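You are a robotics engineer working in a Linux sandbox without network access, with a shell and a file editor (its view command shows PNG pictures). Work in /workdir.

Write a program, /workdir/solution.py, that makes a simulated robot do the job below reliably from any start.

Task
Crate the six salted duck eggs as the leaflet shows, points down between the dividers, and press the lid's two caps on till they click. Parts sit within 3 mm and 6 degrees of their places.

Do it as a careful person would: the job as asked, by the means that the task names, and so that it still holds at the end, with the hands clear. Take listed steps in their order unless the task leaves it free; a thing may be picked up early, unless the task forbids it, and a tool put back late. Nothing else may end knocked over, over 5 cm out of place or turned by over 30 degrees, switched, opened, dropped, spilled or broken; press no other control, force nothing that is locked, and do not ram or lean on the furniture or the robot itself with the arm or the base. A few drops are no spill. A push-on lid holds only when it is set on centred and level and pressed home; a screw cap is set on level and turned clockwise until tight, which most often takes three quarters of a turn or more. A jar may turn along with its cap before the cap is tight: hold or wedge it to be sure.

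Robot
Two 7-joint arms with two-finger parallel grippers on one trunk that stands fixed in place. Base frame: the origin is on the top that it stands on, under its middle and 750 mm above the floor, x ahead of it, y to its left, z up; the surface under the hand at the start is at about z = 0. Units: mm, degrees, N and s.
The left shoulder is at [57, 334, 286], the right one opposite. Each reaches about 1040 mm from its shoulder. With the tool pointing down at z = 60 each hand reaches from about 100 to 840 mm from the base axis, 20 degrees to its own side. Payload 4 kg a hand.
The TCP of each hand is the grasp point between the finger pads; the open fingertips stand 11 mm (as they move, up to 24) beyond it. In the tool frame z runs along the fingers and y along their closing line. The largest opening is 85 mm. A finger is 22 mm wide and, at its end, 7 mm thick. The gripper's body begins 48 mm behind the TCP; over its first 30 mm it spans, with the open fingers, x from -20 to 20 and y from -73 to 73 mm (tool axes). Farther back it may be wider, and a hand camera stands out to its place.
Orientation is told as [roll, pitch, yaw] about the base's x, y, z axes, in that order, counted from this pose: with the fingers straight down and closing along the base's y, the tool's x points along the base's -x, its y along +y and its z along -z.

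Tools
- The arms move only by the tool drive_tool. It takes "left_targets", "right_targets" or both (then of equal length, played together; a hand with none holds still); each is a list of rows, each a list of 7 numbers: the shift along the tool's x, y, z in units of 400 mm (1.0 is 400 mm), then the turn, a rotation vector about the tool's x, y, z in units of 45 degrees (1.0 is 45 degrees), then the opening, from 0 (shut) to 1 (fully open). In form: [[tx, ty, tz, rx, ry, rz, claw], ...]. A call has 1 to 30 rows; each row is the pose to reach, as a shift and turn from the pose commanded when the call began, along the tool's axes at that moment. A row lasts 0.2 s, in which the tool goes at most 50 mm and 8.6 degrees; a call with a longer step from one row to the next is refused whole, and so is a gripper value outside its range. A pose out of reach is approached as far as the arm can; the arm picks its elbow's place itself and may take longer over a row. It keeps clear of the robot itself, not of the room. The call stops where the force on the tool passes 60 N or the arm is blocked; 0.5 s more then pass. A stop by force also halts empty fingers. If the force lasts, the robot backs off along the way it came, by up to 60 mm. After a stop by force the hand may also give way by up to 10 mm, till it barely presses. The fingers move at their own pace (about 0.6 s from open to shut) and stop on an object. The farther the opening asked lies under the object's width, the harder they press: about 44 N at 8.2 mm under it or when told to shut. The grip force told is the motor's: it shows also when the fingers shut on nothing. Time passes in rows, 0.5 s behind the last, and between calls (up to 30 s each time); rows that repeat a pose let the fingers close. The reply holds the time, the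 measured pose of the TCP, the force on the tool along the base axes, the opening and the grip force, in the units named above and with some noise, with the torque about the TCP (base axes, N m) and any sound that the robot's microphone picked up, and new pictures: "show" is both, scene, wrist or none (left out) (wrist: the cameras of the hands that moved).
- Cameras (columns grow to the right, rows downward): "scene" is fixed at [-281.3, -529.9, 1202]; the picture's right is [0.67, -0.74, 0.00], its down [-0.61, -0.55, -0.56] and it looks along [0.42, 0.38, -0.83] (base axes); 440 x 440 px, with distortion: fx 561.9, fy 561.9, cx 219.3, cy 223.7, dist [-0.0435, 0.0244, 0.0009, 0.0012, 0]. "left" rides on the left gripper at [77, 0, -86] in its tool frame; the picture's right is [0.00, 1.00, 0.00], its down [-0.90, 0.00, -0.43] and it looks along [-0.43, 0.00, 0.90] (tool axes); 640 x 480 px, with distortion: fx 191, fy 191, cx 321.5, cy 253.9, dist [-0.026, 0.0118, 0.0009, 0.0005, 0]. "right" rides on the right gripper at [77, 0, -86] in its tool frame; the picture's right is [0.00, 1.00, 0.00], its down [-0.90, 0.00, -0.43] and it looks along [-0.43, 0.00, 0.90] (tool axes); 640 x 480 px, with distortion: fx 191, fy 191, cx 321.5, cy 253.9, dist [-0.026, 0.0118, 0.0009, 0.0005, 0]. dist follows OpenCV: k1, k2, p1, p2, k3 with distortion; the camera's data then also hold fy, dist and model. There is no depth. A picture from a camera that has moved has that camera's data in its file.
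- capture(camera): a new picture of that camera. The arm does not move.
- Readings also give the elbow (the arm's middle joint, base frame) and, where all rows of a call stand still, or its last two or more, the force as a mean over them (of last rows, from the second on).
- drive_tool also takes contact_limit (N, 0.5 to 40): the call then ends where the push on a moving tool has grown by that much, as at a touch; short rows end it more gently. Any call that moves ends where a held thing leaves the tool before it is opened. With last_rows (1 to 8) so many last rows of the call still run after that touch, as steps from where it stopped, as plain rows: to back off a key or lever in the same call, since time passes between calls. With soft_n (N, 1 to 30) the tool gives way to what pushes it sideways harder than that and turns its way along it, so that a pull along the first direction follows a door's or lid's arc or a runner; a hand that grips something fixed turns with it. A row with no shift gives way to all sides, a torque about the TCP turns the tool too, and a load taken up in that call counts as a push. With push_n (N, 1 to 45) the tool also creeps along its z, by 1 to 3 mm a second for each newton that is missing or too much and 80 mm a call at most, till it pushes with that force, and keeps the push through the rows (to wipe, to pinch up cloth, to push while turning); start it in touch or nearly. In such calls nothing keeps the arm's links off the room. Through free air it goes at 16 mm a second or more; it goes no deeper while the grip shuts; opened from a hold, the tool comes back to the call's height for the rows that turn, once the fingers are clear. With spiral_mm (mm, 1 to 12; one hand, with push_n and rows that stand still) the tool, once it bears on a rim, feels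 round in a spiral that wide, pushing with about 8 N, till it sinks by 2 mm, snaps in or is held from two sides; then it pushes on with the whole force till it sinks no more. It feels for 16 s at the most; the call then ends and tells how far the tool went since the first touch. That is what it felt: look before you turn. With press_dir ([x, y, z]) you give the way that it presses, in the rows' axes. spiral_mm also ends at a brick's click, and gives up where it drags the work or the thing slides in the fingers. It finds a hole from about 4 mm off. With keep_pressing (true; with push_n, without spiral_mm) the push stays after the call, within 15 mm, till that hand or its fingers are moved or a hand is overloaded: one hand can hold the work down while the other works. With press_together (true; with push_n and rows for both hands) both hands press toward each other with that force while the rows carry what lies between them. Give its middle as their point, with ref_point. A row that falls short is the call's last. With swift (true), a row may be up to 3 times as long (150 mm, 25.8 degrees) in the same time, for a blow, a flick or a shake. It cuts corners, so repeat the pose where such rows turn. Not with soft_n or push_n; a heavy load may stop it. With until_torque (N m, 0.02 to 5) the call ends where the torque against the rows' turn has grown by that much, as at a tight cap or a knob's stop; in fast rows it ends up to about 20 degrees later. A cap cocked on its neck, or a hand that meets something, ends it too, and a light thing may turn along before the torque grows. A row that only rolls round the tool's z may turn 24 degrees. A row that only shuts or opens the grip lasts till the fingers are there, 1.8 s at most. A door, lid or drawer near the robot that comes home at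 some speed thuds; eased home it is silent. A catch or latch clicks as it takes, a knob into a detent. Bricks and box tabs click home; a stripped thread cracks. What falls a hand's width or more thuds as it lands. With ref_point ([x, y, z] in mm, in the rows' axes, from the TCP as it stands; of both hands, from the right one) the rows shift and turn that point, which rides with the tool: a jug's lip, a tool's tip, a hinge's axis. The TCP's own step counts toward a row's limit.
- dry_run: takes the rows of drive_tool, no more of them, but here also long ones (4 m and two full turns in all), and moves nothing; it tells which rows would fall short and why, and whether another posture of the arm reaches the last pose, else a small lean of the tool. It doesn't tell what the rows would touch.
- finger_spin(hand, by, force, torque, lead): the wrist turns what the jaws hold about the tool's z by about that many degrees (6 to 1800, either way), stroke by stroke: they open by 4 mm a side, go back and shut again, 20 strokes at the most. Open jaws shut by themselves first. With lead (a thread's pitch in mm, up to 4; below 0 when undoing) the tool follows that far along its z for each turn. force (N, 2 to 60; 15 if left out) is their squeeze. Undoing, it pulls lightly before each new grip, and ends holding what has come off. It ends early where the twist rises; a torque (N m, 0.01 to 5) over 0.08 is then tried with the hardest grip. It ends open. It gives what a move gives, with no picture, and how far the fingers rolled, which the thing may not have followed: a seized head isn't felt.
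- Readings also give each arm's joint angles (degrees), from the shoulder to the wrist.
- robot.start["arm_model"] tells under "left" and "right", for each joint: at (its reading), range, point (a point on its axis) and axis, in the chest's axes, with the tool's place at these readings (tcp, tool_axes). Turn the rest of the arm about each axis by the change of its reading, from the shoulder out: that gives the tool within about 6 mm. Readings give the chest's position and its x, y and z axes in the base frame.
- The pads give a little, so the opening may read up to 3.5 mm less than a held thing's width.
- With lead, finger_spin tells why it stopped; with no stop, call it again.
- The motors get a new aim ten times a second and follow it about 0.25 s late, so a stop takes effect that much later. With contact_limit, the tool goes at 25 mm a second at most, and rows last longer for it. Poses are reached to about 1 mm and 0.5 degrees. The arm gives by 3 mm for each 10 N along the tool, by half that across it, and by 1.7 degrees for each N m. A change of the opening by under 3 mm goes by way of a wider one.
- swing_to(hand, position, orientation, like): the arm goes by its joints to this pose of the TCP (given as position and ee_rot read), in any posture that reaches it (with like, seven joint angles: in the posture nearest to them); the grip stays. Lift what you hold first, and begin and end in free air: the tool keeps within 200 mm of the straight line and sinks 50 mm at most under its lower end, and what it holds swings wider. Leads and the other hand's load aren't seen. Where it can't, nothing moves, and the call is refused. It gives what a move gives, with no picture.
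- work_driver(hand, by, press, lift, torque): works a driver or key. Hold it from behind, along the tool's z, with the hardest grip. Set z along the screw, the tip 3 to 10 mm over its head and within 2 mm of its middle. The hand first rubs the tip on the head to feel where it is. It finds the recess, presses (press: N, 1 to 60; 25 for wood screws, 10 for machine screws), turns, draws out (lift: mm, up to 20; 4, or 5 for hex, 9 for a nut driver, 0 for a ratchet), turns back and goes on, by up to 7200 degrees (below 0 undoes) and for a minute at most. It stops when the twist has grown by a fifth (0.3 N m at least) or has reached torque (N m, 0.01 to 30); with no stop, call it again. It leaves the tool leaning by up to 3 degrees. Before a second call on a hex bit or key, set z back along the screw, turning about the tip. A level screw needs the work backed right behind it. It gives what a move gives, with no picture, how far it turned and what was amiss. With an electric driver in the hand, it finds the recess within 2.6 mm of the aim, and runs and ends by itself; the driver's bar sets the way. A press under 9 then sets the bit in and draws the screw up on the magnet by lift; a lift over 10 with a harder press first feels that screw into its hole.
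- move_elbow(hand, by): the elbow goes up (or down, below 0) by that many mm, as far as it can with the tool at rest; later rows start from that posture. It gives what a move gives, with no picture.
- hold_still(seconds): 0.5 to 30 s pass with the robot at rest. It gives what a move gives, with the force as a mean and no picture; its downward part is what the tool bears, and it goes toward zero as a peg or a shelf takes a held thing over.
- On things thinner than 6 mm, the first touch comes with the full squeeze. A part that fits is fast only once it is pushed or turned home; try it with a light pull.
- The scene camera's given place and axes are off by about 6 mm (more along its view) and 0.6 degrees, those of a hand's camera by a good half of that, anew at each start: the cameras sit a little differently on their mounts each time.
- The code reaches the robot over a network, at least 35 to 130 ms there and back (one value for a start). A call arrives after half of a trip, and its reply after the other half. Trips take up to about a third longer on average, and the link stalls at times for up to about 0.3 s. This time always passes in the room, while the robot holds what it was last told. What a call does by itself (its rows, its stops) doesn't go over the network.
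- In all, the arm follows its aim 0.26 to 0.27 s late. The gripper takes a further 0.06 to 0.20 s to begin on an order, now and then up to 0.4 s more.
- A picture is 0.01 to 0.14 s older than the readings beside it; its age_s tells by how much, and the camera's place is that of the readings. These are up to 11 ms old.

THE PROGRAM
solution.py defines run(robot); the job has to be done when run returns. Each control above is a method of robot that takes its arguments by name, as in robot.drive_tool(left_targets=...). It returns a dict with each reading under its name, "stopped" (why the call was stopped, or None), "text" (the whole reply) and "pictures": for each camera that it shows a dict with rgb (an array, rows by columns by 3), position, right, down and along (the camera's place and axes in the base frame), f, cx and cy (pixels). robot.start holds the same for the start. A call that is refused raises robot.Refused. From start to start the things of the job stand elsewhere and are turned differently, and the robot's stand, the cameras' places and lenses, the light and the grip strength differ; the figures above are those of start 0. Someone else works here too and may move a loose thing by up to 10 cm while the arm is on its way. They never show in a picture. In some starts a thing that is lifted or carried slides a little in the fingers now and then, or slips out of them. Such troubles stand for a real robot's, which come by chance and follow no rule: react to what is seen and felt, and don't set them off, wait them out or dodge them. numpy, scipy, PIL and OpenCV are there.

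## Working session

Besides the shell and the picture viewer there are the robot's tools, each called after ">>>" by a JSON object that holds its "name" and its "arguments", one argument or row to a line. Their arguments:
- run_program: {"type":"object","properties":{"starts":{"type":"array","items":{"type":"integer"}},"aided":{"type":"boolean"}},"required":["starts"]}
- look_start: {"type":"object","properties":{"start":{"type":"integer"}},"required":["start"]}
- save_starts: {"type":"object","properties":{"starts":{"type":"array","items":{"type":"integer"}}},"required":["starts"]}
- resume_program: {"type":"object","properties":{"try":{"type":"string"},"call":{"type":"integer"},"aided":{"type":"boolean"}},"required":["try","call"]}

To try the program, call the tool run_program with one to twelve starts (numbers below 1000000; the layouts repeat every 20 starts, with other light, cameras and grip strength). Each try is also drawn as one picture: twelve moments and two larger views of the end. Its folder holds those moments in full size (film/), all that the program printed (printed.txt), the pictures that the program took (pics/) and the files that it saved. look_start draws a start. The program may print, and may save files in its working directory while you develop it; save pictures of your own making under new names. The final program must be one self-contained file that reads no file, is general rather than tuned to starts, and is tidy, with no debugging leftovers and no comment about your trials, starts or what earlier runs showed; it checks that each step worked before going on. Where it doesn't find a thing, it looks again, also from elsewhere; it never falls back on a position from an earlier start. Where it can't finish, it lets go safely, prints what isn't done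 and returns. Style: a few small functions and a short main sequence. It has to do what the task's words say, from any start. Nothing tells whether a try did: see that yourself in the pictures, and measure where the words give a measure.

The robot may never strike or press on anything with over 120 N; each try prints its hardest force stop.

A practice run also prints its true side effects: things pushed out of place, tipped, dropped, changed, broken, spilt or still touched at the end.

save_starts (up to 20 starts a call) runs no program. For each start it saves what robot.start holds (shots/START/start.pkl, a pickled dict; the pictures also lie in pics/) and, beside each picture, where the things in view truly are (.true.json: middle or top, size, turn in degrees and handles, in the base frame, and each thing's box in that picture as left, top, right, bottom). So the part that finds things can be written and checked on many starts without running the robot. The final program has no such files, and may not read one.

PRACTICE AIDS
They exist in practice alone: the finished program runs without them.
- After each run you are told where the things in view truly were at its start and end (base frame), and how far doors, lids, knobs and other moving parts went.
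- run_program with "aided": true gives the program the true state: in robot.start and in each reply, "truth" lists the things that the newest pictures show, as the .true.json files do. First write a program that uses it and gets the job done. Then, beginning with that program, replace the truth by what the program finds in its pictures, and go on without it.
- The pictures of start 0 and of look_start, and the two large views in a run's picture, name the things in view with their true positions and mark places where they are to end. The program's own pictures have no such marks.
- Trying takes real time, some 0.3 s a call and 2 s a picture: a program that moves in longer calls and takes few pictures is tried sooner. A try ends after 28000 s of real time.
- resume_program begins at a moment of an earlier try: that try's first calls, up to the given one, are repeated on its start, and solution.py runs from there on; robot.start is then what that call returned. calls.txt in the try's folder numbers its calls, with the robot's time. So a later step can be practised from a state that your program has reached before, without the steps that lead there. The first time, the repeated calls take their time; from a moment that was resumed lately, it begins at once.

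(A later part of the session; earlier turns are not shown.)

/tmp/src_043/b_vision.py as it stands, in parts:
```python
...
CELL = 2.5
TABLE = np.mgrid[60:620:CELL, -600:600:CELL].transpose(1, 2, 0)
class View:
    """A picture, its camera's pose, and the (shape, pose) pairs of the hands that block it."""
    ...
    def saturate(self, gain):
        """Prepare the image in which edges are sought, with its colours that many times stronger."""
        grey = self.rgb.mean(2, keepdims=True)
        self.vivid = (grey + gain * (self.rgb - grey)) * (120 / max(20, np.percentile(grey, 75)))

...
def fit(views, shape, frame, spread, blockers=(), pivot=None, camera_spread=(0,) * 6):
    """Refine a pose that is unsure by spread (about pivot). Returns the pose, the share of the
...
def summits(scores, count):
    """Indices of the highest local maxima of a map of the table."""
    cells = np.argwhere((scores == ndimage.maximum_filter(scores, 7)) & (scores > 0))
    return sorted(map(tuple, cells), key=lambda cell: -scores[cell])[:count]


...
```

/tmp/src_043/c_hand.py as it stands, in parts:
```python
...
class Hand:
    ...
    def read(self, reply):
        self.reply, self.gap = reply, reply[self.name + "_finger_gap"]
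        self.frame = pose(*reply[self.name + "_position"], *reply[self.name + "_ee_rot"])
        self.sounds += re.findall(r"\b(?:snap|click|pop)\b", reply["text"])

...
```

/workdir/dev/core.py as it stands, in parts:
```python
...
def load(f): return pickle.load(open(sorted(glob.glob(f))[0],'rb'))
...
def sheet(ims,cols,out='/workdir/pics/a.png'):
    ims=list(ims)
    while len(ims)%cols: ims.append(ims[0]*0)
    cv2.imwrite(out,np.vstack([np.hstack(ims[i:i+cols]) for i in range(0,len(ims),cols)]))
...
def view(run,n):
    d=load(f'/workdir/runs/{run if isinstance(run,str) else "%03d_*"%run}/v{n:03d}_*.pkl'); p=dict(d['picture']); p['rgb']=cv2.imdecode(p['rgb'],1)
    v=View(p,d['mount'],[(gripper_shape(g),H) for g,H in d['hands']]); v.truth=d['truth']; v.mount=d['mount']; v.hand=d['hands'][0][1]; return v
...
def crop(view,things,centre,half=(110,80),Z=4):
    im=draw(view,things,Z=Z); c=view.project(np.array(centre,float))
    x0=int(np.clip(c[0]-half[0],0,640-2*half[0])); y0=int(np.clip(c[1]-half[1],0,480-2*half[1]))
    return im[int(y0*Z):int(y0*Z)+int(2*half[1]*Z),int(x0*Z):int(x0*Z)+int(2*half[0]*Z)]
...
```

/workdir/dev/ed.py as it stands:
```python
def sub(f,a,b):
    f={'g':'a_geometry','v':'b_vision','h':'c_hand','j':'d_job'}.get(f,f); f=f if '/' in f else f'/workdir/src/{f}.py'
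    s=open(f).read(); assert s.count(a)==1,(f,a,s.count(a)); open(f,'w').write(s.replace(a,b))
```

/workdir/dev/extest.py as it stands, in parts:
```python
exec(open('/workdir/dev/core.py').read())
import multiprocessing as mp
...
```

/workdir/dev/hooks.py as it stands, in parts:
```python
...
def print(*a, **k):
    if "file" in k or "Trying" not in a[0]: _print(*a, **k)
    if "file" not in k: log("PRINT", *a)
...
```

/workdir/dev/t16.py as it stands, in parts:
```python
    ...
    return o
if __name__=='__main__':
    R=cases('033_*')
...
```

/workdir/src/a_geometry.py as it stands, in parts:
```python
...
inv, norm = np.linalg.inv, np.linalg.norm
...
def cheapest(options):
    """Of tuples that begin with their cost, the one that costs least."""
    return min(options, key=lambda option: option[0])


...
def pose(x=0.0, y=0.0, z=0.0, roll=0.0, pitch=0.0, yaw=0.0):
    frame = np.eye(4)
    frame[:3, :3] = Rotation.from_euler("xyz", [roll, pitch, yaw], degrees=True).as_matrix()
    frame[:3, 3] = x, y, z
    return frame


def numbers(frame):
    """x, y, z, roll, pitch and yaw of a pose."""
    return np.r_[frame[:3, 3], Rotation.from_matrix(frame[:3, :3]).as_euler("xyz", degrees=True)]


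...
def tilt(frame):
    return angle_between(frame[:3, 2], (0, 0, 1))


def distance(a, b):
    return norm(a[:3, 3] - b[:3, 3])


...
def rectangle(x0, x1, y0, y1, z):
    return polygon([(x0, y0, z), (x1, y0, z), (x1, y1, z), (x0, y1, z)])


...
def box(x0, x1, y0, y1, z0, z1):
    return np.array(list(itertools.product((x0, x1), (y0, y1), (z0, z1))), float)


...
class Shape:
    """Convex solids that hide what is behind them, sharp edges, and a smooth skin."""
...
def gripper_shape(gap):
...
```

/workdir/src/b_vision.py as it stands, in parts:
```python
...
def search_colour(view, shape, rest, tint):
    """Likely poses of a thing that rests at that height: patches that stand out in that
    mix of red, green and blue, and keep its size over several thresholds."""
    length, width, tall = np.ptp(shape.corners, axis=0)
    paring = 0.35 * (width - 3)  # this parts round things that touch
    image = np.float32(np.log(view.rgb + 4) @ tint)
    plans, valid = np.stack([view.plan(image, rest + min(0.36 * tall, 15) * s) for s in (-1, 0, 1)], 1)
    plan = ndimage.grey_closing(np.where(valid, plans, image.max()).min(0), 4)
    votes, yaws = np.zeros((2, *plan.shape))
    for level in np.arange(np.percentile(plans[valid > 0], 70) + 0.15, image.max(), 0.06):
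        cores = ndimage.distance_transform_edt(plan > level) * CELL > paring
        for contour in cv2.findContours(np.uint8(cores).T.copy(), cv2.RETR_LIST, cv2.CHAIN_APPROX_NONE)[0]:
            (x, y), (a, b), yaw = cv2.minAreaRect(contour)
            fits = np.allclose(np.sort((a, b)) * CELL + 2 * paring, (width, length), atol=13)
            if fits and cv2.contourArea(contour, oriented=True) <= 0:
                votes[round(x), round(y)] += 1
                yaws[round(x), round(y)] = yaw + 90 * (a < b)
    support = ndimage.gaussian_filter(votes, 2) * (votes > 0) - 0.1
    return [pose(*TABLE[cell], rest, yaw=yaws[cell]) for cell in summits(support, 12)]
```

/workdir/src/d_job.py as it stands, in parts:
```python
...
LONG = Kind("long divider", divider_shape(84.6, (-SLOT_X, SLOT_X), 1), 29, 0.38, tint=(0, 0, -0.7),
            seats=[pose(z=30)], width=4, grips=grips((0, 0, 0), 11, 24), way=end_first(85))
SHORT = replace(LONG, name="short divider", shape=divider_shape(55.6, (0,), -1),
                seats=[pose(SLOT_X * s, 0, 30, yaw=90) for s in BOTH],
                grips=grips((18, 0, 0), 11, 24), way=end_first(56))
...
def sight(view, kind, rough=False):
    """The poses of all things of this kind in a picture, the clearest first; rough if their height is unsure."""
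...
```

View /tmp/pv.png

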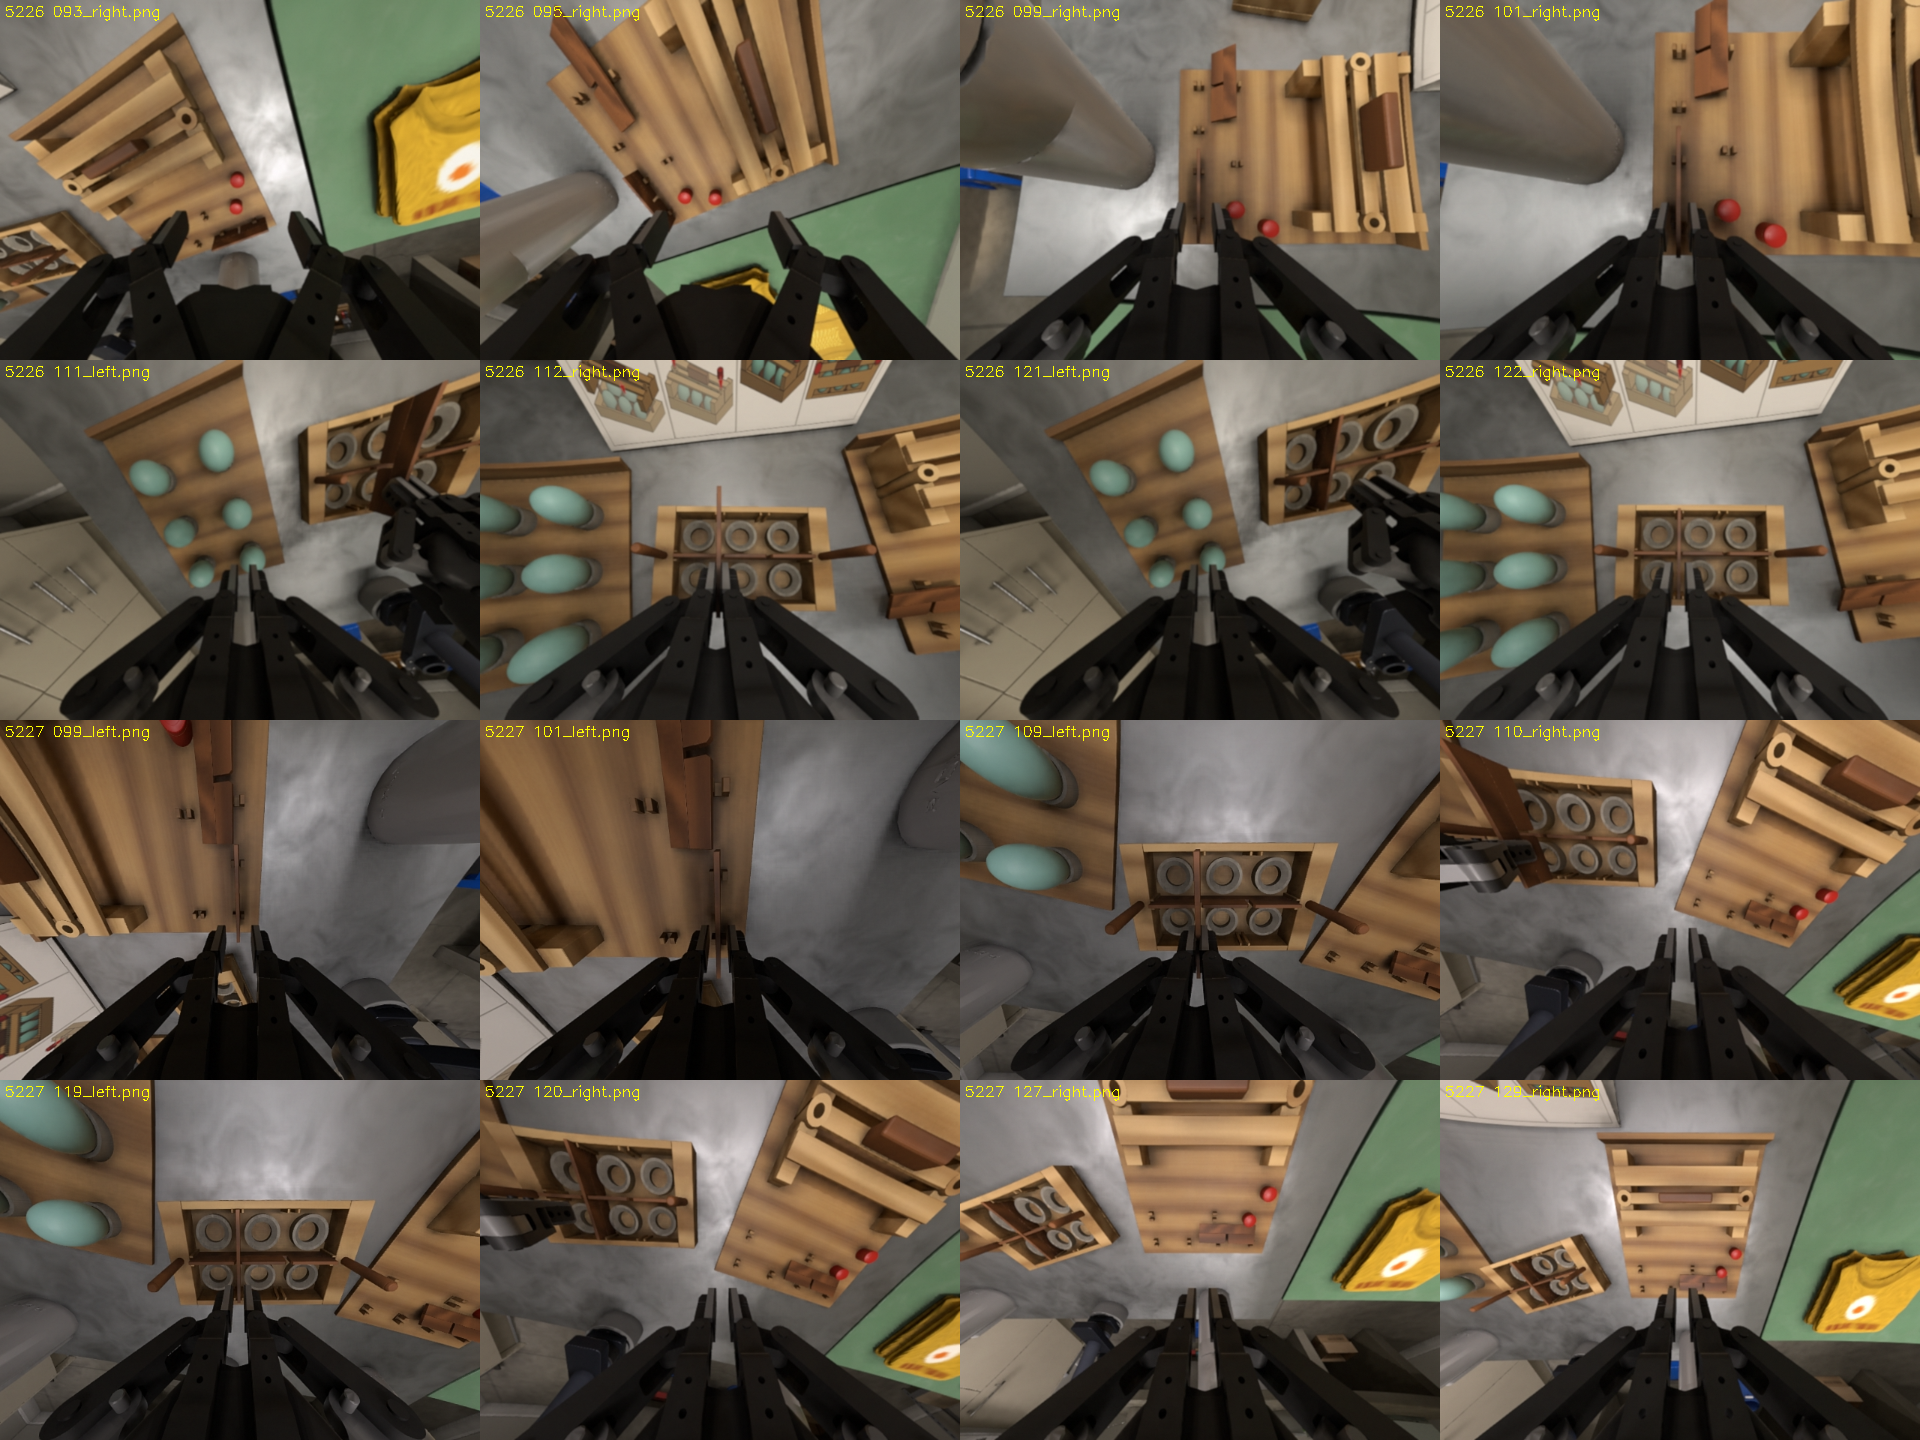

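```bash
cd /workdir && cp -r src /tmp/src_046 && cat dev/core.py dev/ed.py; grep -h "in crate" runs/044_*/log.txt | cut -c1-100; python3 - <<'E'
import pickle,glob
s=pickle.load(open(glob.glob('/workdir/shots/*/start.pkl')[0],'rb'))
m=s['arm_model']['left']
print([j['range'] for j in (m['joints'] if 'joints' in m else m)] )
d=pickle.load(open(sorted(glob.glob('/workdir/runs/044_start101/v*.pkl'))[-1],'rb'))
print([t for t in d['truth'] if 'divider' in t['name']][:2])
E
```

```text
import glob,pickle,json,time
for f in sorted(glob.glob('/workdir/src/*.py')): exec(compile(open(f).read(),f,'exec'))
def load(f): return pickle.load(open(sorted(glob.glob(f))[0],'rb'))
def pkview(f,mount=np.eye(4)):
    p=load(f); H=np.eye(4);H[:3,:3]=p['R']@np.diag([-1,1,-1]);H[:3,3]=p['tcp']
    return View(p,mount,[(gripper_shape(p['gap']),H)])
def draw(view,things,Z=1.4,mask=False):
    im=cv2.resize(np.ascontiguousarray(view.picture['rgb'][:,:,::-1]),None,fx=Z,fy=Z,interpolation=cv2.INTER_CUBIC)
    for s,T in things:
        o=s.outline(carry(inv(T),view.camera[:3,3])); P=carry(T,o[:,:3]); ok=view.shows(P,things)
        for q in view.project(P[ok]): cv2.circle(im,tuple(np.round((q+.5)*Z-.5).astype(int).tolist()),1,(0,255,0),-1)
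    if mask:
        g=np.mgrid[-2:2:.02,-1.5:1.5:.02].reshape(2,-1).T; P=carry(view.camera,np.c_[g,np.ones(len(g))]*400)
        for q in view.project(P[~view.shows(P)]): cv2.circle(im,tuple(np.round((q+.5)*Z-.5).astype(int).tolist()),0,(255,0,255),-1)
    return im
def sheet(ims,cols,out='/workdir/pics/a.png'):
    ims=list(ims)
    while len(ims)%cols: ims.append(ims[0]*0)
    cv2.imwrite(out,np.vstack([np.hstack(ims[i:i+cols]) for i in range(0,len(ims),cols)]))
np.set_printoptions(precision=2,suppress=True,linewidth=170)
def view(run,n):
    d=load(f'/workdir/runs/{run if isinstance(run,str) else "%03d_*"%run}/v{n:03d}_*.pkl'); p=dict(d['picture']); p['rgb']=cv2.imdecode(p['rgb'],1)
    v=View(p,d['mount'],[(gripper_shape(g),H) for g,H in d['hands']]); v.truth=d['truth']; v.mount=d['mount']; v.hand=d['hands'][0][1]; return v
K=dict(crate=CRATE,lid=LID,egg=EGG,cap=CAP,long=LONG,short=SHORT,shut=SHUT_CRATE)
CRATE_S, LID_S, EGG_S, CAP_S = crate_shape(), lid_shape(), egg_shape(), cap_shape()
LONG_S, SHORT_S = divider_shape(84.6, (-29, 29), 1), divider_shape(55.6, (0,), -1)
def crop(view,things,centre,half=(110,80),Z=4):
    im=draw(view,things,Z=Z); c=view.project(np.array(centre,float))
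    x0=int(np.clip(c[0]-half[0],0,640-2*half[0])); y0=int(np.clip(c[1]-half[1],0,480-2*half[1]))
    return im[int(y0*Z):int(y0*Z)+int(2*half[1]*Z),int(x0*Z):int(x0*Z)+int(2*half[0]*Z)]
def rectify(v,T,xr,zr,y,S=8,grid=None):
    X,Zz=np.meshgrid(np.arange(xr[0],xr[1],1/S),np.arange(zr[1],zr[0],-1/S))
    im=sample(np.float32(v.picture['rgb']),v.project(carry(T,np.dstack([X,0*X+y,Zz]))))
    im=np.ascontiguousarray(np.uint8(np.clip(im*1.6,0,255))[:,:,::-1])
    for x,z in grid or []: cv2.drawMarker(im,(int((x-xr[0])*S),int((zr[1]-z)*S)),(0,255,0),0,30,1)
    return im
def tposes(truth,name):
    out=[]
    for t in truth:
        if t["name"]==name:
            x,y,z=t["centre"]
            if name in ("egg crate","slatted lid"): z=t["foot_top_z"][0]
            out.append(pose(x,y,z,yaw=t["yaw"]+(90 if name=="short divider" else 0)))
    return out
import re,sys
def rounds(pat='02[678]'):
    R=[]
    for f in sorted(glob.glob(f'/workdir/runs/{pat}_*/log.txt')):
        for l in open(f):
            if m:=re.search(r'ROUND (.*) (\[.*\])',l): R.append((f.split('/')[3],m.group(1),np.array(eval(m.group(2))),[]))
            elif re.search('capture (left|right)',l): R[-1][3].append(int(l.split()[0]))
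    return R
def sub(f,a,b):
    f={'g':'a_geometry','v':'b_vision','h':'c_hand','j':'d_job'}.get(f,f); f=f if '/' in f else f'/workdir/src/{f}.py'
    s=open(f).read(); assert s.count(a)==1,(f,a,s.count(a)); open(f,'w').write(s.replace(a,b))
    PRINT long  [223.0, 0.0, 45.0] 16 in crate [-2. -1.]
    PRINT short [268.0, -185.0, 16.0] 73 in crate [188.  -9.]
    PRINT short [155.0, -112.0, 27.0] 94 in crate [ 87. -97.]
    PRINT long  [308.0, -149.0, 7.0] 76 in crate [152.  41.]
    PRINT short [364.0, 51.0, 35.0] 91 in crate [-51.  -5.]
    PRINT short [275.0, -270.0, 17.0] 72 in crate [274.  70.]
    PRINT long  [278.0, -90.0, 43.0] 90 in crate [ 98. -35.]
    PRINT short [227.0, -233.0, 29.0] 8 in crate [248. -60.]
    PRINT short [258.0, -228.0, 35.0] 74 in crate [238. -31.]
    PRINT long  [300.0, -192.0, 29.0] 89 in crate [174. -53.]
    PRINT short [248.0, -181.0, 16.0] 88 in crate [143. -97.]
    PRINT short [357.0, -117.0, 32.0] 89 in crate [127.  29.]
    PRINT long  [268.0, -260.0, 10.0] 90 in crate [ 46. 282.]
    PRINT short [208.0, -204.0, 17.0] 68 in crate [ 96. 217.]
    PRINT short [282.0, -280.0, 14.0] 90 in crate [ 35. 304.]
    PRINT long  [270.0, 78.0, 30.0] 0 in crate [ 1. -0.]
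    PRINT short [246.0, -93.0, 7.0] 95 in crate [169. -42.]
    PRINT short [178.0, -329.0, 29.0] 0 in crate [ 396. -135.]Traceback (most recent call last):
  File "<stdin>", line 4, in <module>
TypeError: string indices must be integers, not 'str'
```

```bash
cd /workdir && cat >> dev/core.py <<'E'
def rounds(pat='02[678]'):
    R=[]
    for f in sorted(glob.glob(f'/workdir/runs/{pat}_*/log.txt')):
        on=False
        for l in open(f):
            if m:=re.search(r'ROUND (.*) (\[.*\])',l): R.append((f.split('/')[3],m.group(1),np.array(eval(m.group(2))),[])); on=True
            elif on and re.search('capture (left|right)',l): R[-1][3].append(int(l.split()[0]))
    return R
E
python3 - <<'E'
exec(open('/workdir/dev/core.py').read())
s=pickle.load(open(glob.glob('/workdir/shots/*/start.pkl')[0],'rb'))
print(s['arm_model']['left']['range'] if 'range' in s['arm_model']['left'] else s['arm_model']['left'].keys())
ims=[]
for run,name,c,ns in rounds('044'):
    if len(ns)<3: print(run,name,ns); continue
    v=view(run,ns[1]); im=crop(v,[],c,(90,65),2).copy(); cv2.putText(im,f'{run[9:]} {name[:5]} {c.astype(int)}',(4,16),0,0.5,(0,255,255),1); ims.append(im)
print([t for t in v.truth if 'divider' in t['name']][:2])
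sheet(ims,5,'/tmp/pv.png')
E
```

```text
[[-175.0, 175.0], [-126.0, 126.0], [-175.0, 175.0], [2.0, 145.0], [-175.0, 175.0], [-117.0, 117.0], [-175.0, 175.0]]
[{'name': 'long divider', 'centre': [270.0, 78.0, 30.0], 'size': [170.0, 4.0, 38.0], 'yaw': -85.0, 'tilt': 0, 'foot_top_z': [11.0, 49.0]}, {'name': 'short divider', 'centre': [246.0, -93.0, 7.0], 'size': [4.0, 112.0, 38.0], 'yaw': -88.0, 'tilt': 95, 'foot_top_z': [0.0, 13.0]}]
```

View /tmp/pv.png

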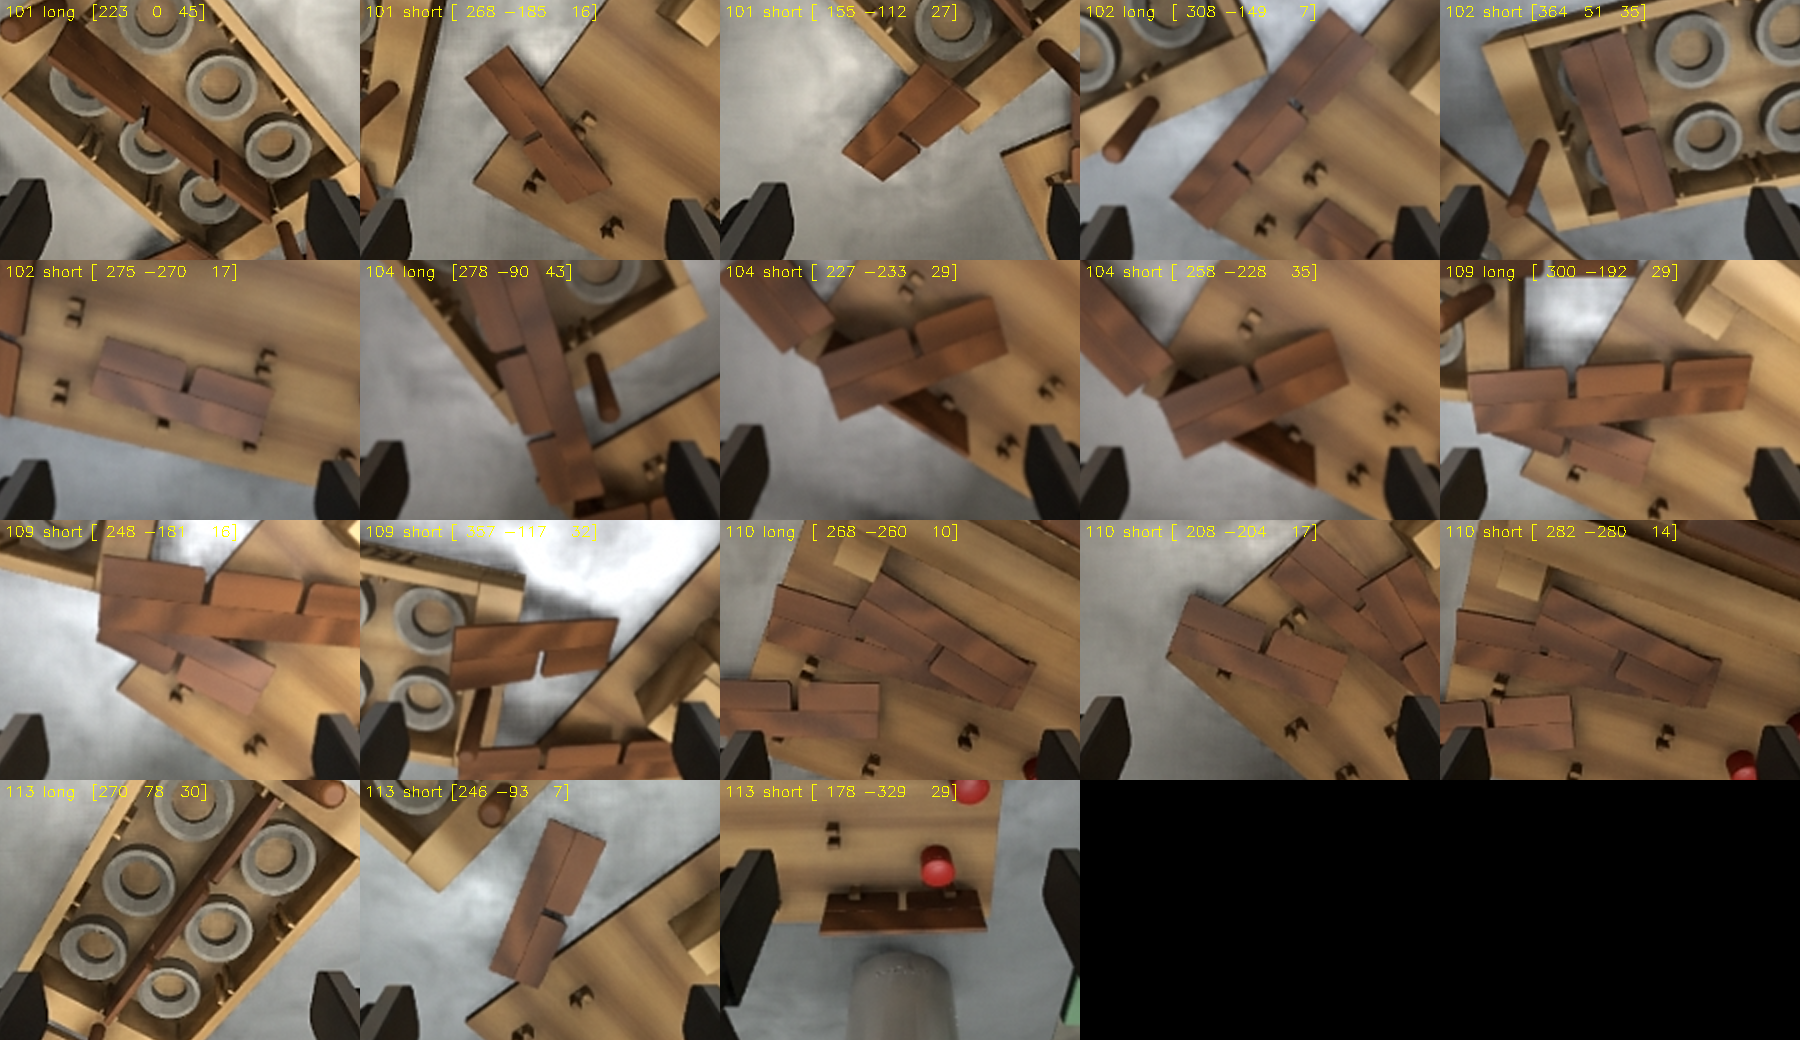

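```bash
cd /workdir && cat > dev/t_flat.py <<'E'
exec(open('/workdir/dev/core.py').read())
import warnings; warnings.simplefilter('ignore')
from multiprocessing import Pool
def picview(f):
    p=json.load(open(f[:-4]+'.json')); p['rgb']=cv2.imread(f)[:,:,::-1]
    v=View(p,np.eye(4),[]); return v
def flat(kind,**k):
    half=kind.shape.corners.max()
    return replace(kind,shape=Shape([box(-half,half,-18.7,18.7,-2,2)],[rectangle(-half,half,-18.7,18.7,2)]),rest=20,levels=(-14,0,14),least=0.25,**k)
cases=[]
for run in sorted({r[0] for r in rounds('044')}):
    first=min(n for r in rounds('044') if r[0]==run for n in r[3])
    ns=sorted(int(f.split('/')[-1][1:4]) for f in glob.glob(f'/workdir/runs/{run}/v*.pkl')); ns=[n for n in ns if n<first][-2:]
    for r in rounds('044'):
        if r[0]==run:
            v=view(run,ns[1]); t=min(v.truth,key=lambda t:norm(r[2]-t['centre']))
            if t['tilt']>45: cases.append((run,ns[0] if r[2][1]<-120 else ns[1],r[1],r[2]))
for s,c,ns in ((5226,(204,-212,18),(129,132,135)),(5227,(272,-342,17),(127,129,132))):
    for n in ns: cases.append((f'/workdir/runs/046_start{s}/pics/{n}_right.png',n,'short divider',np.array(c)))
def one(c):
    run,n,name,ctr=c; v=picview(run) if run.endswith('png') else view(run,n); kind=LONG if 'long' in name else SHORT; out=[]
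    for k in (dict(tint=None,top=2),dict(tint=(0,0,-0.7)),dict(tint=(2,-3,0.5)),dict(tint=(2,-4,2)),dict(tint=(3,-5,1.5)),dict(tint=(1,-2,0.5))):
        F=sight(v,flat(kind,**k),True); d=[norm(f[:2,3]-ctr[:2]) for f in F]
        i=next((i for i,x in enumerate(d) if x<20),None); out.append('%s/%d(%s)'%(i if i is not None else '-',len(F),'%.0f'%d[i] if i is not None else ''))
    return run[-18:],name[:5],ctr.astype(int),*('%-10s'%o for o in out)
if __name__=='__main__':
    for r in Pool(4).imap(one,cases): print(*r)
E
nproc; time python3 dev/t_flat.py
```

```text
2
044_start101 short [ 268 -185   16] 4/7(8)     0/2(16)    1/3(16)    -/0()      1/2(9)     0/1(10)   
044_start101 short [ 155 -112   27] -/6()      -/0()      -/2()      -/0()      -/2()      -/2()     
044_start102 long  [ 308 -149    7] 2/8(2)     0/1(1)     0/1(1)     -/0()      0/2(1)     0/1(1)    
044_start102 short [364  51  35] -/8()      -/0()      -/4()      -/0()      1/4(5)     -/0()     
044_start102 short [ 275 -270   17] -/9()      -/0()      0/1(9)     -/0()      0/1(8)     -/0()     
044_start104 long  [278 -90  43] -/8()      -/0()      -/0()      -/0()      -/0()      -/0()     
044_start104 short [ 258 -228   35] -/8()      -/0()      -/0()      -/0()      -/0()      -/0()     
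044_start109 long  [ 300 -192   29] -/6()      -/0()      -/0()      -/0()      -/0()      -/0()     
044_start109 short [ 248 -181   16] -/8()      -/0()      -/2()      -/0()      -/2()      -/0()     
044_start109 short [ 357 -117   32] -/7()      -/0()      -/2()      -/0()      -/2()      -/0()     
044_start110 long  [ 268 -260   10] -/6()      -/0()      -/0()      -/0()      -/0()      -/0()     
044_start110 short [ 208 -204   17] -/6()      -/0()      -/1()      -/0()      2/3(4)     -/0()     
044_start110 short [ 282 -280   14] -/6()      -/0()      -/1()      -/0()      -/3()      -/0()     
044_start113 short [246 -93   7] 0/6(13)    -/1()      0/3(12)    -/0()      0/4(12)    -/2()     
pics/129_right.png short [ 204 -212   18] -/9()      -/2()      -/2()      -/0()      -/2()      -/1()     
pics/132_right.png short [ 204 -212   18] -/6()      0/2(11)    1/5(11)    -/0()      1/6(6)     0/3(11)   
pics/135_right.png short [ 204 -212   18] -/8()      -/0()      1/3(14)    -/0()      1/3(14)    1/3(15)   
pics/127_right.png short [ 272 -342   17] -/8()      -/2()      -/3()      -/0()      -/3()      -/2()     
pics/129_right.png short [ 272 -342   17] -/7()      -/2()      -/4()      -/0()      -/4()      -/2()     
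pics/132_right.png short [ 272 -342   17] -/6()      -/0()      -/2()      -/0()      -/3()      -/1()     
real	0m45.073s
user	1m26.580s
sys	0m1.978s
```

```bash
cd /workdir && cat > /tmp/a.py <<'E'
__name__='x'; exec(open('/workdir/dev/t_flat.py').read())
ims=[]
for i in (0,4,5,14,17,18):
    run,n,name,ctr=cases[i]; v=picview(run) if run.endswith('png') else view(run,n)
    ims.append(cv2.resize(np.ascontiguousarray(v.picture['rgb'][:,:,::-1])[40:400,60:540],(400,300)))
    t=np.log(v.rgb+4)@(3,-5,1.8); t-=np.median(t); ims.append(cv2.resize(cv2.applyColorMap(np.uint8(np.clip(t*120+80,0,255)),cv2.COLORMAP_TURBO)[40:400,60:540],(400,300)))
sheet(ims,4,'/tmp/pv.png')
E
python3 /tmp/a.py
```

```text
(no output)
```

View /tmp/pv.png

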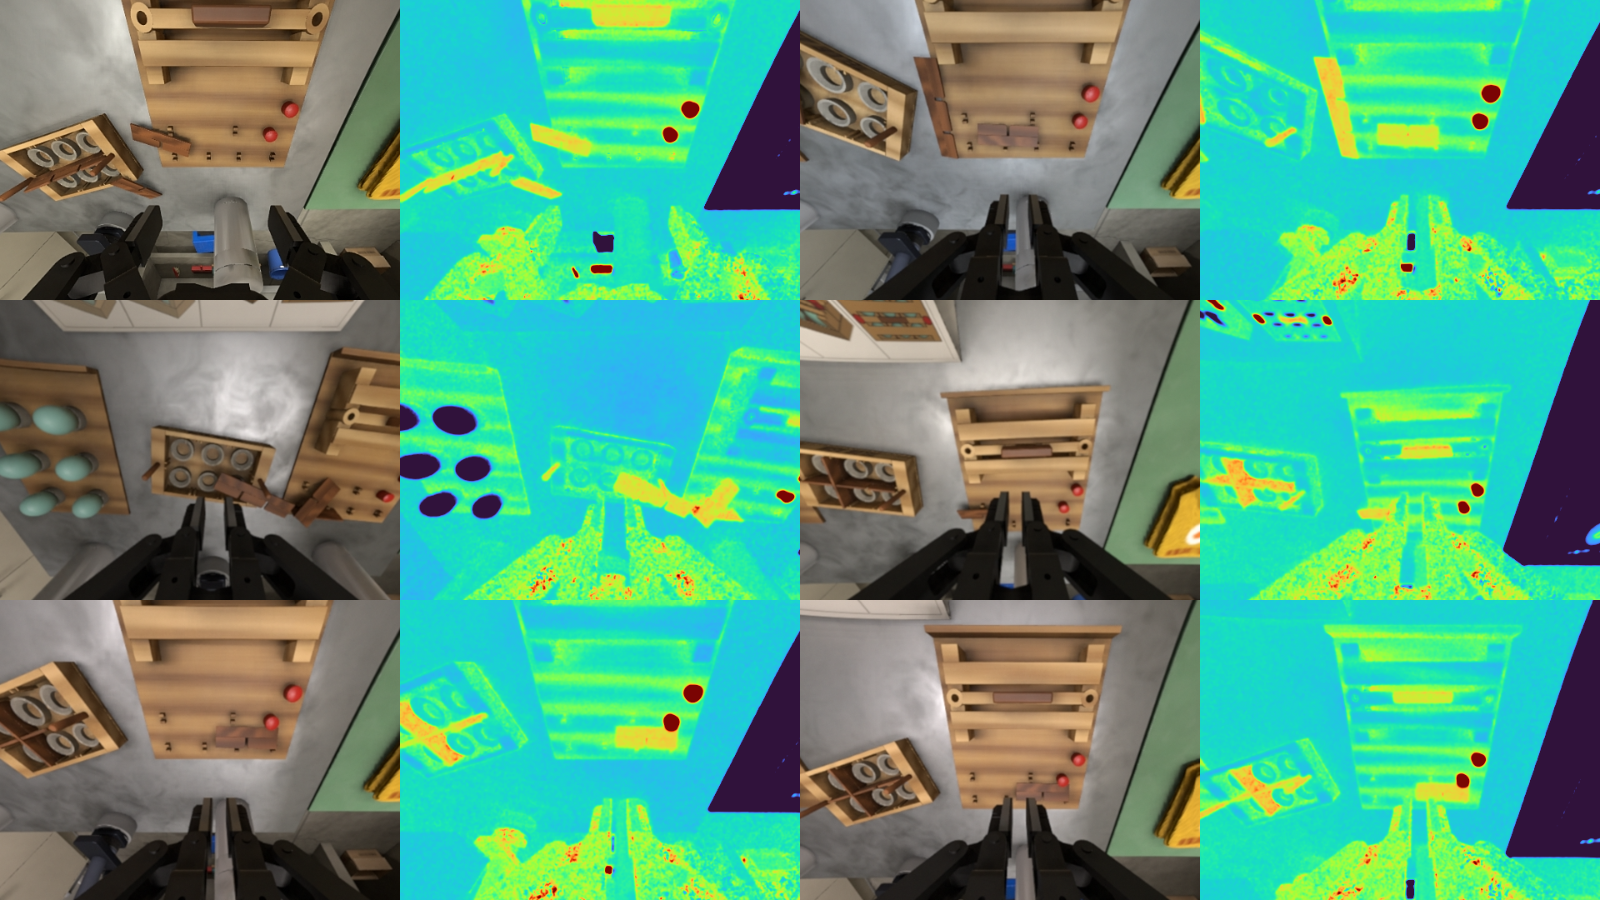

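```bash
cd /workdir && python3 - <<'E'
exec(open('dev/ed.py').read())
sub('v','''    return [pose(*TABLE[cell], rest, yaw=yaws[cell]) for cell in summits(support, 12)]
''','''    return [pose(*TABLE[cell], rest, yaw=yaws[cell]) for cell in summits(support, 12)]


def search_flat(view, shape, rest=20):
    """Likely poses of a divider that lies flat: rectangles of nearly its size that are reddish brown throughout."""
    plan, valid = view.plan(np.float32(np.log(view.rgb + 4) @ (3, -5, 1.8)), rest)
    plan = ndimage.grey_closing(np.float32((plan - np.percentile(plan[valid > 0], 85) - 0.1) * valid), 4)
    yaws, offsets = np.arange(0, 180, 7.5), np.mgrid[-30:31, -30:31].transpose(1, 2, 0) * CELL
    scores = [cv2.erode(plan, np.uint8((abs(offsets @ pose(yaw=yaw)[:2, :2]) < (shape.corners.max() - 8, 11)).all(2)))
              for yaw in yaws]
    best = np.argmax(scores, 0)
    return [pose(*TABLE[cell], rest, 90, 0, yaws[best[cell]]) for cell in summits(np.max(scores, 0), 12)]
''')
E
cat > /tmp/a.py <<'E'
__name__='x'; exec(open('/workdir/dev/t_flat.py').read())
for run,n,name,ctr in cases:
    v=picview(run) if run.endswith('png') else view(run,n); kind=LONG if 'long' in name else SHORT
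    if run.endswith('png'): v.hands=[(gripper_shape(9),v.camera@inv(view('044_start101',9).camera)@view('044_start101',9).hand)]
    t=time.time(); G=search_flat(v,kind.shape); t=time.time()-t
    fits=sorted([fit([v],kind.shape,g,(4,4,3,0,0,3),pivot=pose(*g[:3,3])) for g in G],key=lambda f:-f[1]); F=[]
    for f,s,_ in fits:
        if all(distance(f,o)>20 for o,_ in F): F.append((f,s))
    print(run[-13:],name[:5],ctr.astype(int),len(G),'%.2fs'%t,' '.join('%.0f:%.2f'%(norm(f[:2,3]-ctr[:2]),s) for f,s in F), '| raw', [int(norm(g[:2,3]-ctr[:2])) for g in G[:6]])
E
python3 /tmp/a.py
```

```text
044_start101 short [ 268 -185   16] 6 0.09s 215:0.43 6:0.39 312:0.31 | raw [5, 7, 214, 212, 327, 308]
044_start101 short [ 155 -112   27] 12 0.07s 135:0.44 105:0.43 152:0.39 125:0.34 | raw [136, 155, 151, 141, 130, 127]
044_start102 long  [ 308 -149    7] 3 0.10s 2:0.45 | raw [6, 7, 9]
044_start102 short [364  51  35] 12 0.08s 1:0.49 207:0.33 326:0.31 | raw [330, 334, 332, 330, 327, 325]
044_start102 short [ 275 -270   17] 12 0.07s 134:0.41 119:0.34 122:0.31 | raw [132, 133, 118, 119, 119, 120]
044_start104 long  [278 -90  43] 12 0.11s 18:0.35 62:0.30 85:0.26 127:0.15 101:0.15 | raw [121, 118, 93, 79, 66, 60]
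044_start104 short [ 258 -228   35] 12 0.07s 180:0.42 | raw [169, 171, 181, 184, 179, 182]
044_start109 long  [ 300 -192   29] 12 0.10s 2:0.46 20:0.41 | raw [9, 7, 10, 24, 26, 19]
044_start109 short [ 248 -181   16] 12 0.07s 128:0.47 4:0.33 28:0.16 | raw [133, 135, 132, 133, 133, 28]
044_start109 short [ 357 -117   32] 12 0.08s 101:0.44 104:0.31 119:0.25 | raw [115, 104, 103, 104, 103, 101]
044_start110 long  [ 268 -260   10] 8 0.10s 3:0.38 | raw [6, 5, 4, 5, 8, 7]
044_start110 short [ 208 -204   17] 12 0.07s 106:0.33 68:0.27 88:0.24 | raw [74, 83, 108, 106, 104, 102]
044_start110 short [ 282 -280   14] 12 0.08s 12:0.33 55:0.27 19:0.24 | raw [50, 22, 17, 15, 14, 13]
044_start113 short [246 -93   7] 3 0.08s 10:0.70 242:0.57 | raw [9, 14, 236]
129_right.png short [ 204 -212   18] 6 0.07s 308:0.36 271:0.25 248:0.25 287:0.19 | raw [308, 311, 264, 267, 284, 249]
132_right.png short [ 204 -212   18] 2 0.07s 10:0.41 303:0.35 | raw [304, 11]
135_right.png short [ 204 -212   18] 4 0.07s 187:0.48 13:0.40 | raw [9, 8, 8, 187]
127_right.png short [ 272 -342   17] 12 0.07s 410:0.44 | raw [404, 407, 409, 404, 407, 409]
129_right.png short [ 272 -342   17] 12 0.07s 401:0.48 190:0.40 | raw [407, 404, 407, 409, 402, 404]
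132_right.png short [ 272 -342   17] 6 0.07s 5:0.42 393:0.28 | raw [394, 5, 3, 0, 2, 4]
```

```bash
cd /workdir && python3 - <<'E'
exec(open('dev/ed.py').read())
sub('v','''    scores = [cv2.erode(plan, np.uint8((abs(offsets @ pose(yaw=yaw)[:2, :2]) < (shape.corners.max() - 8, 11)).all(2)))
              for yaw in yaws]
    best = np.argmax(scores, 0)
    return [pose(*TABLE[cell], rest, 90, 0, yaws[best[cell]]) for cell in summits(np.max(scores, 0), 12)]
''','''    stencils = [(abs(offsets @ pose(yaw=yaw)[:2, :2]) < (0.8 * shape.corners.max(), 11)).all(2) for yaw in yaws]
    scores = ndimage.gaussian_filter([cv2.erode(plan, np.uint8(stencil)) for stencil in stencils], (0, 1, 1))
    return [pose(*TABLE[cell], rest, 90, 0, yaws[scores.argmax(0)[cell]]) for cell in summits(scores.max(0), 6)]
''')
sub('v','85) - 0.1)','85) - 0.05)')
E
python3 /tmp/a.py
cat > /tmp/b.py <<'E'
exec(open('/workdir/dev/core.py').read())
import warnings; warnings.simplefilter('ignore')
from multiprocessing import Pool
def one(r):
    run,name,c,ns=r; kind=LONG if 'long' in name else SHORT; views=[view(run,n) for n in ns[:3]]
    t=min(views[1].truth,key=lambda t:norm(c-t['centre']))
    G=[g for v in views for g in search_flat(v,kind.shape) if norm(g[:2,3]-c[:2])<22]
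    if not G or t['tilt']<45: return run,name,'none'
    guess=G[0]; out=[]; t0=time.time()
    def settle(frame):
        for spread in np.outer((6, 4, 3, 2, 1), (1, 1, 1, 3, 3, 3)):
            frame, score, _ = fit(views, kind.shape, frame, spread, (), pose(*frame[:3, 3]))
        return -score, frame
    best=guess
    for _ in range(2):
        R=[settle(pose(*best[:3,3],yaw=numbers(guess)[5])@pose(roll=a)) for a in (0,180,70,110,-70,-110)]; best=cheapest(R)[1]
        out.append(' '.join('%.2f'%-s for s,_ in R))
    return run[9:],name[:5],*['| '+o for o in out],'err',(best[:3,3]-c).round(1),'tilt %.0f/%d'%(tilt(best),t['tilt']),'%.0fs'%(time.time()-t0)
for r in Pool(2).imap(one,rounds('044')): print(*r)
E
python3 /tmp/b.py
```

```text
044_start101 short [ 268 -185   16] 2 0.10s 212:0.43 6:0.39 | raw [5, 210]
044_start101 short [ 155 -112   27] 6 0.12s 136:0.44 102:0.41 152:0.39 113:0.37 | raw [135, 105, 112, 152, 140, 130]
044_start102 long  [ 308 -149    7] 1 0.11s 2:0.45 | raw [6]
044_start102 short [364  51  35] 4 0.11s 1:0.49 194:0.44 207:0.33 328:0.30 | raw [327, 209, 197, 4]
044_start102 short [ 275 -270   17] 5 0.12s 133:0.40 119:0.35 122:0.30 356:0.29 3:0.26 | raw [119, 131, 115, 5, 355]
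044_start104 long  [278 -90  43] 4 0.13s 18:0.35 37:0.33 95:0.24 121:0.14 | raw [115, 95, 32, 14]
044_start104 short [ 258 -228   35] 5 0.11s 180:0.40 134:0.38 4:0.35 42:0.24 | raw [166, 176, 135, 9, 38]
044_start109 long  [ 300 -192   29] 3 0.12s 2:0.46 20:0.41 102:0.33 | raw [7, 26, 101]
044_start109 short [ 248 -181   16] 6 0.13s 77:0.47 52:0.46 132:0.40 7:0.36 29:0.10 | raw [132, 20, 9, 29, 78, 49]
044_start109 short [ 357 -117   32] 4 0.11s 249:0.43 100:0.42 7:0.36 119:0.25 | raw [115, 97, 9, 243]
044_start110 long  [ 268 -260   10] 1 0.11s 2:0.38 | raw [4]
044_start110 short [ 208 -204   17] 5 0.11s 207:0.58 3:0.35 98:0.30 71:0.28 64:0.23 | raw [70, 97, 1, 204, 58]
044_start110 short [ 282 -280   14] 5 0.11s 102:0.58 106:0.35 9:0.30 46:0.28 42:0.23 | raw [48, 8, 107, 100, 47]
044_start113 short [246 -93   7] 2 0.10s 11:0.69 239:0.55 | raw [15, 234]
129_right.png short [ 204 -212   18] 5 0.11s 185:0.49 308:0.36 271:0.25 248:0.24 | raw [311, 267, 286, 185, 247]
132_right.png short [ 204 -212   18] 2 0.09s 296:0.40 9:0.40 | raw [305, 7]
135_right.png short [ 204 -212   18] 2 0.09s 187:0.48 14:0.40 | raw [10, 187]
127_right.png short [ 272 -342   17] 3 0.10s 409:0.44 195:0.40 8:0.28 | raw [407, 5, 192]
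129_right.png short [ 272 -342   17] 2 0.09s 403:0.46 190:0.40 | raw [404, 193]
132_right.png short [ 272 -342   17] 2 0.09s 8:0.38 394:0.29 | raw [3, 397]
044_start101 long divider none
101 short | 0.33 0.29 0.56 0.43 0.54 0.53 | 0.33 0.35 0.57 0.43 0.54 0.54 err [ 0.   0.6 -0.2] tilt 75/73 10s
101 short | 0.24 0.17 0.29 0.34 0.25 0.62 | 0.19 0.21 0.56 0.56 0.62 0.62 err [0.1 0.8 0.4] tilt 95/94 10s
102 long  | 0.16 0.19 0.57 0.57 0.23 0.55 | 0.57 0.55 0.57 0.57 0.55 0.55 err [-0.1 -0.2  0. ] tilt 75/76 11s
102 short | 0.39 0.40 0.56 0.31 0.27 0.48 | 0.29 0.37 0.56 0.55 0.48 0.48 err [-0.1 -0.3  1.7] tilt 92/91 10s
102 short | 0.29 0.26 0.40 0.40 0.45 0.45 | 0.23 0.23 0.40 0.40 0.45 0.45 err [ 0.6 -0.8  0.8] tilt 75/72 10s
104 long  | 0.18 0.24 0.22 0.21 0.22 0.21 | 0.24 0.24 0.21 0.32 0.21 0.22 err [ 9.7 21.   1. ] tilt 88/90 10s
044_start104 short divider none
104 short | 0.22 0.23 0.47 0.47 0.52 0.52 | 0.21 0.20 0.47 0.47 0.52 0.52 err [-0.9  1.3  0.4] tilt 75/74 9s
109 long  | 0.27 0.26 0.56 0.55 0.43 0.43 | 0.17 0.20 0.55 0.56 0.43 0.43 err [-0.4  0.2  0.6] tilt 88/89 12s
109 short | 0.23 0.26 0.50 0.50 0.45 0.45 | 0.24 0.19 0.50 0.50 0.45 0.45 err [ 0.  -0.5  0.3] tilt 91/88 9s
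109 short | 0.17 0.19 0.55 0.39 0.26 0.52 | 0.21 0.18 0.59 0.56 0.52 0.53 err [ 0.5  0.2 -0.1] tilt 90/89 10s
110 long  | 0.20 0.21 0.34 0.34 0.33 0.33 | 0.25 0.24 0.34 0.34 0.33 0.33 err [ 0.4 -0.4 -0.1] tilt 93/90 12s
110 short | 0.21 0.20 0.44 0.44 0.52 0.52 | 0.29 0.30 0.45 0.45 0.52 0.52 err [0.4 0.1 0.7] tilt 71/68 9s
110 short | 0.16 0.18 0.36 0.36 0.29 0.26 | 0.29 0.24 0.35 0.36 0.29 0.33 err [-14.7   1.3  -7.4] tilt 106/90 9s
044_start113 long divider none
113 short | 0.25 0.25 0.54 0.34 0.37 0.64 | 0.30 0.29 0.54 0.55 0.65 0.65 err [1.  1.1 0. ] tilt 102/95 8s
044_start113 short divider none
```

```bash
cd /workdir && cat > /tmp/b.py <<'E'
exec(open('/workdir/dev/core.py').read())
import warnings; warnings.simplefilter('ignore')
from multiprocessing import Pool
def stressed(s):
    e=s.edges; m=(abs(e[:,5])>0.9)&(abs(e[:,0])<40)
    return Shape(s.pieces[0],[e]+[e[m]]*3)
def one(r):
    run,name,c,ns=r; kind=LONG if 'long' in name else SHORT; views=[view(run,n) for n in ns[:3]]
    t=min(views[1].truth,key=lambda t:norm(c-t['centre']))
    G=[g for v in views for g in search_flat(v,kind.shape) if norm(g[:2,3]-c[:2])<22]
    if not G or t['tilt']<45: return ()
    guess=G[0]; out=[]; shape=stressed(kind.shape)
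    def settle(frame):
        for spread in np.outer((6, 4, 3, 2, 1), (1, 1, 1, 3, 3, 3)):
            frame, score, _ = fit(views, shape, frame, spread, (), pose(*frame[:3, 3]))
        return -score, frame
    for gain in (2,4,6):
        best=guess
        for v in views: v.saturate(gain)
        for _ in range(2):
            R=[settle(pose(*best[:3,3],yaw=numbers(guess)[5])@pose(roll=a)) for a in (70,110,-70,-110)]; best=cheapest(R)[1]
        out.append('%.2f %.2f e%.1f t%.0f'%(-min(R[0][0],R[1][0]),-min(R[2][0],R[3][0]),norm(best[:3,3]-c),tilt(best)))
    return run[9:],name[:5],*['| '+o for o in out],'true',t['tilt']
for r in Pool(2).imap(one,rounds('044')):
    if r: print(*r)
E
python3 /tmp/b.py
```

```text
101 short | 0.57 0.44 e0.6 t76 | 0.61 0.45 e0.4 t75 | 0.64 0.46 e0.4 t74 true 73
101 short | 0.46 0.65 e0.8 t95 | 0.45 0.65 e0.9 t95 | 0.47 0.65 e0.8 t95 true 94
102 long  | 0.58 0.41 e0.4 t75 | 0.62 0.44 e0.5 t75 | 0.65 0.46 e0.5 t75 true 76
102 short | 0.58 0.39 e1.8 t93 | 0.59 0.40 e1.9 t93 | 0.60 0.41 e1.8 t93 true 91
102 short | 0.33 0.49 e1.2 t75 | 0.36 0.51 e1.1 t75 | 0.38 0.54 e0.9 t76 true 72
104 long  | 0.31 0.55 e1.4 t87 | 0.32 0.58 e1.2 t87 | 0.25 0.28 e21.8 t59 true 90
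104 short | 0.38 0.55 e1.5 t75 | 0.40 0.58 e1.5 t75 | 0.42 0.60 e1.5 t75 true 74
109 long  | 0.60 0.33 e0.6 t88 | 0.60 0.35 e0.5 t89 | 0.60 0.36 e0.5 t89 true 89
109 short | 0.53 0.37 e0.7 t91 | 0.56 0.39 e0.6 t91 | 0.56 0.39 e0.5 t92 true 88
109 short | 0.60 0.42 e0.6 t90 | 0.62 0.44 e0.6 t89 | 0.64 0.38 e0.6 t89 true 89
110 long  | 0.27 0.26 e8.1 t93 | 0.28 0.28 e7.8 t88 | 0.28 0.30 e8.4 t79 true 90
110 short | 0.36 0.55 e0.7 t72 | 0.41 0.58 e0.6 t71 | 0.43 0.62 e0.6 t71 true 68
110 short | 0.33 0.37 e18.0 t79 | 0.35 0.37 e17.8 t88 | 0.35 0.40 e18.0 t79 true 90
113 short | 0.44 0.65 e1.4 t98 | 0.45 0.68 e1.4 t98 | 0.48 0.72 e1.5 t98 true 95
```

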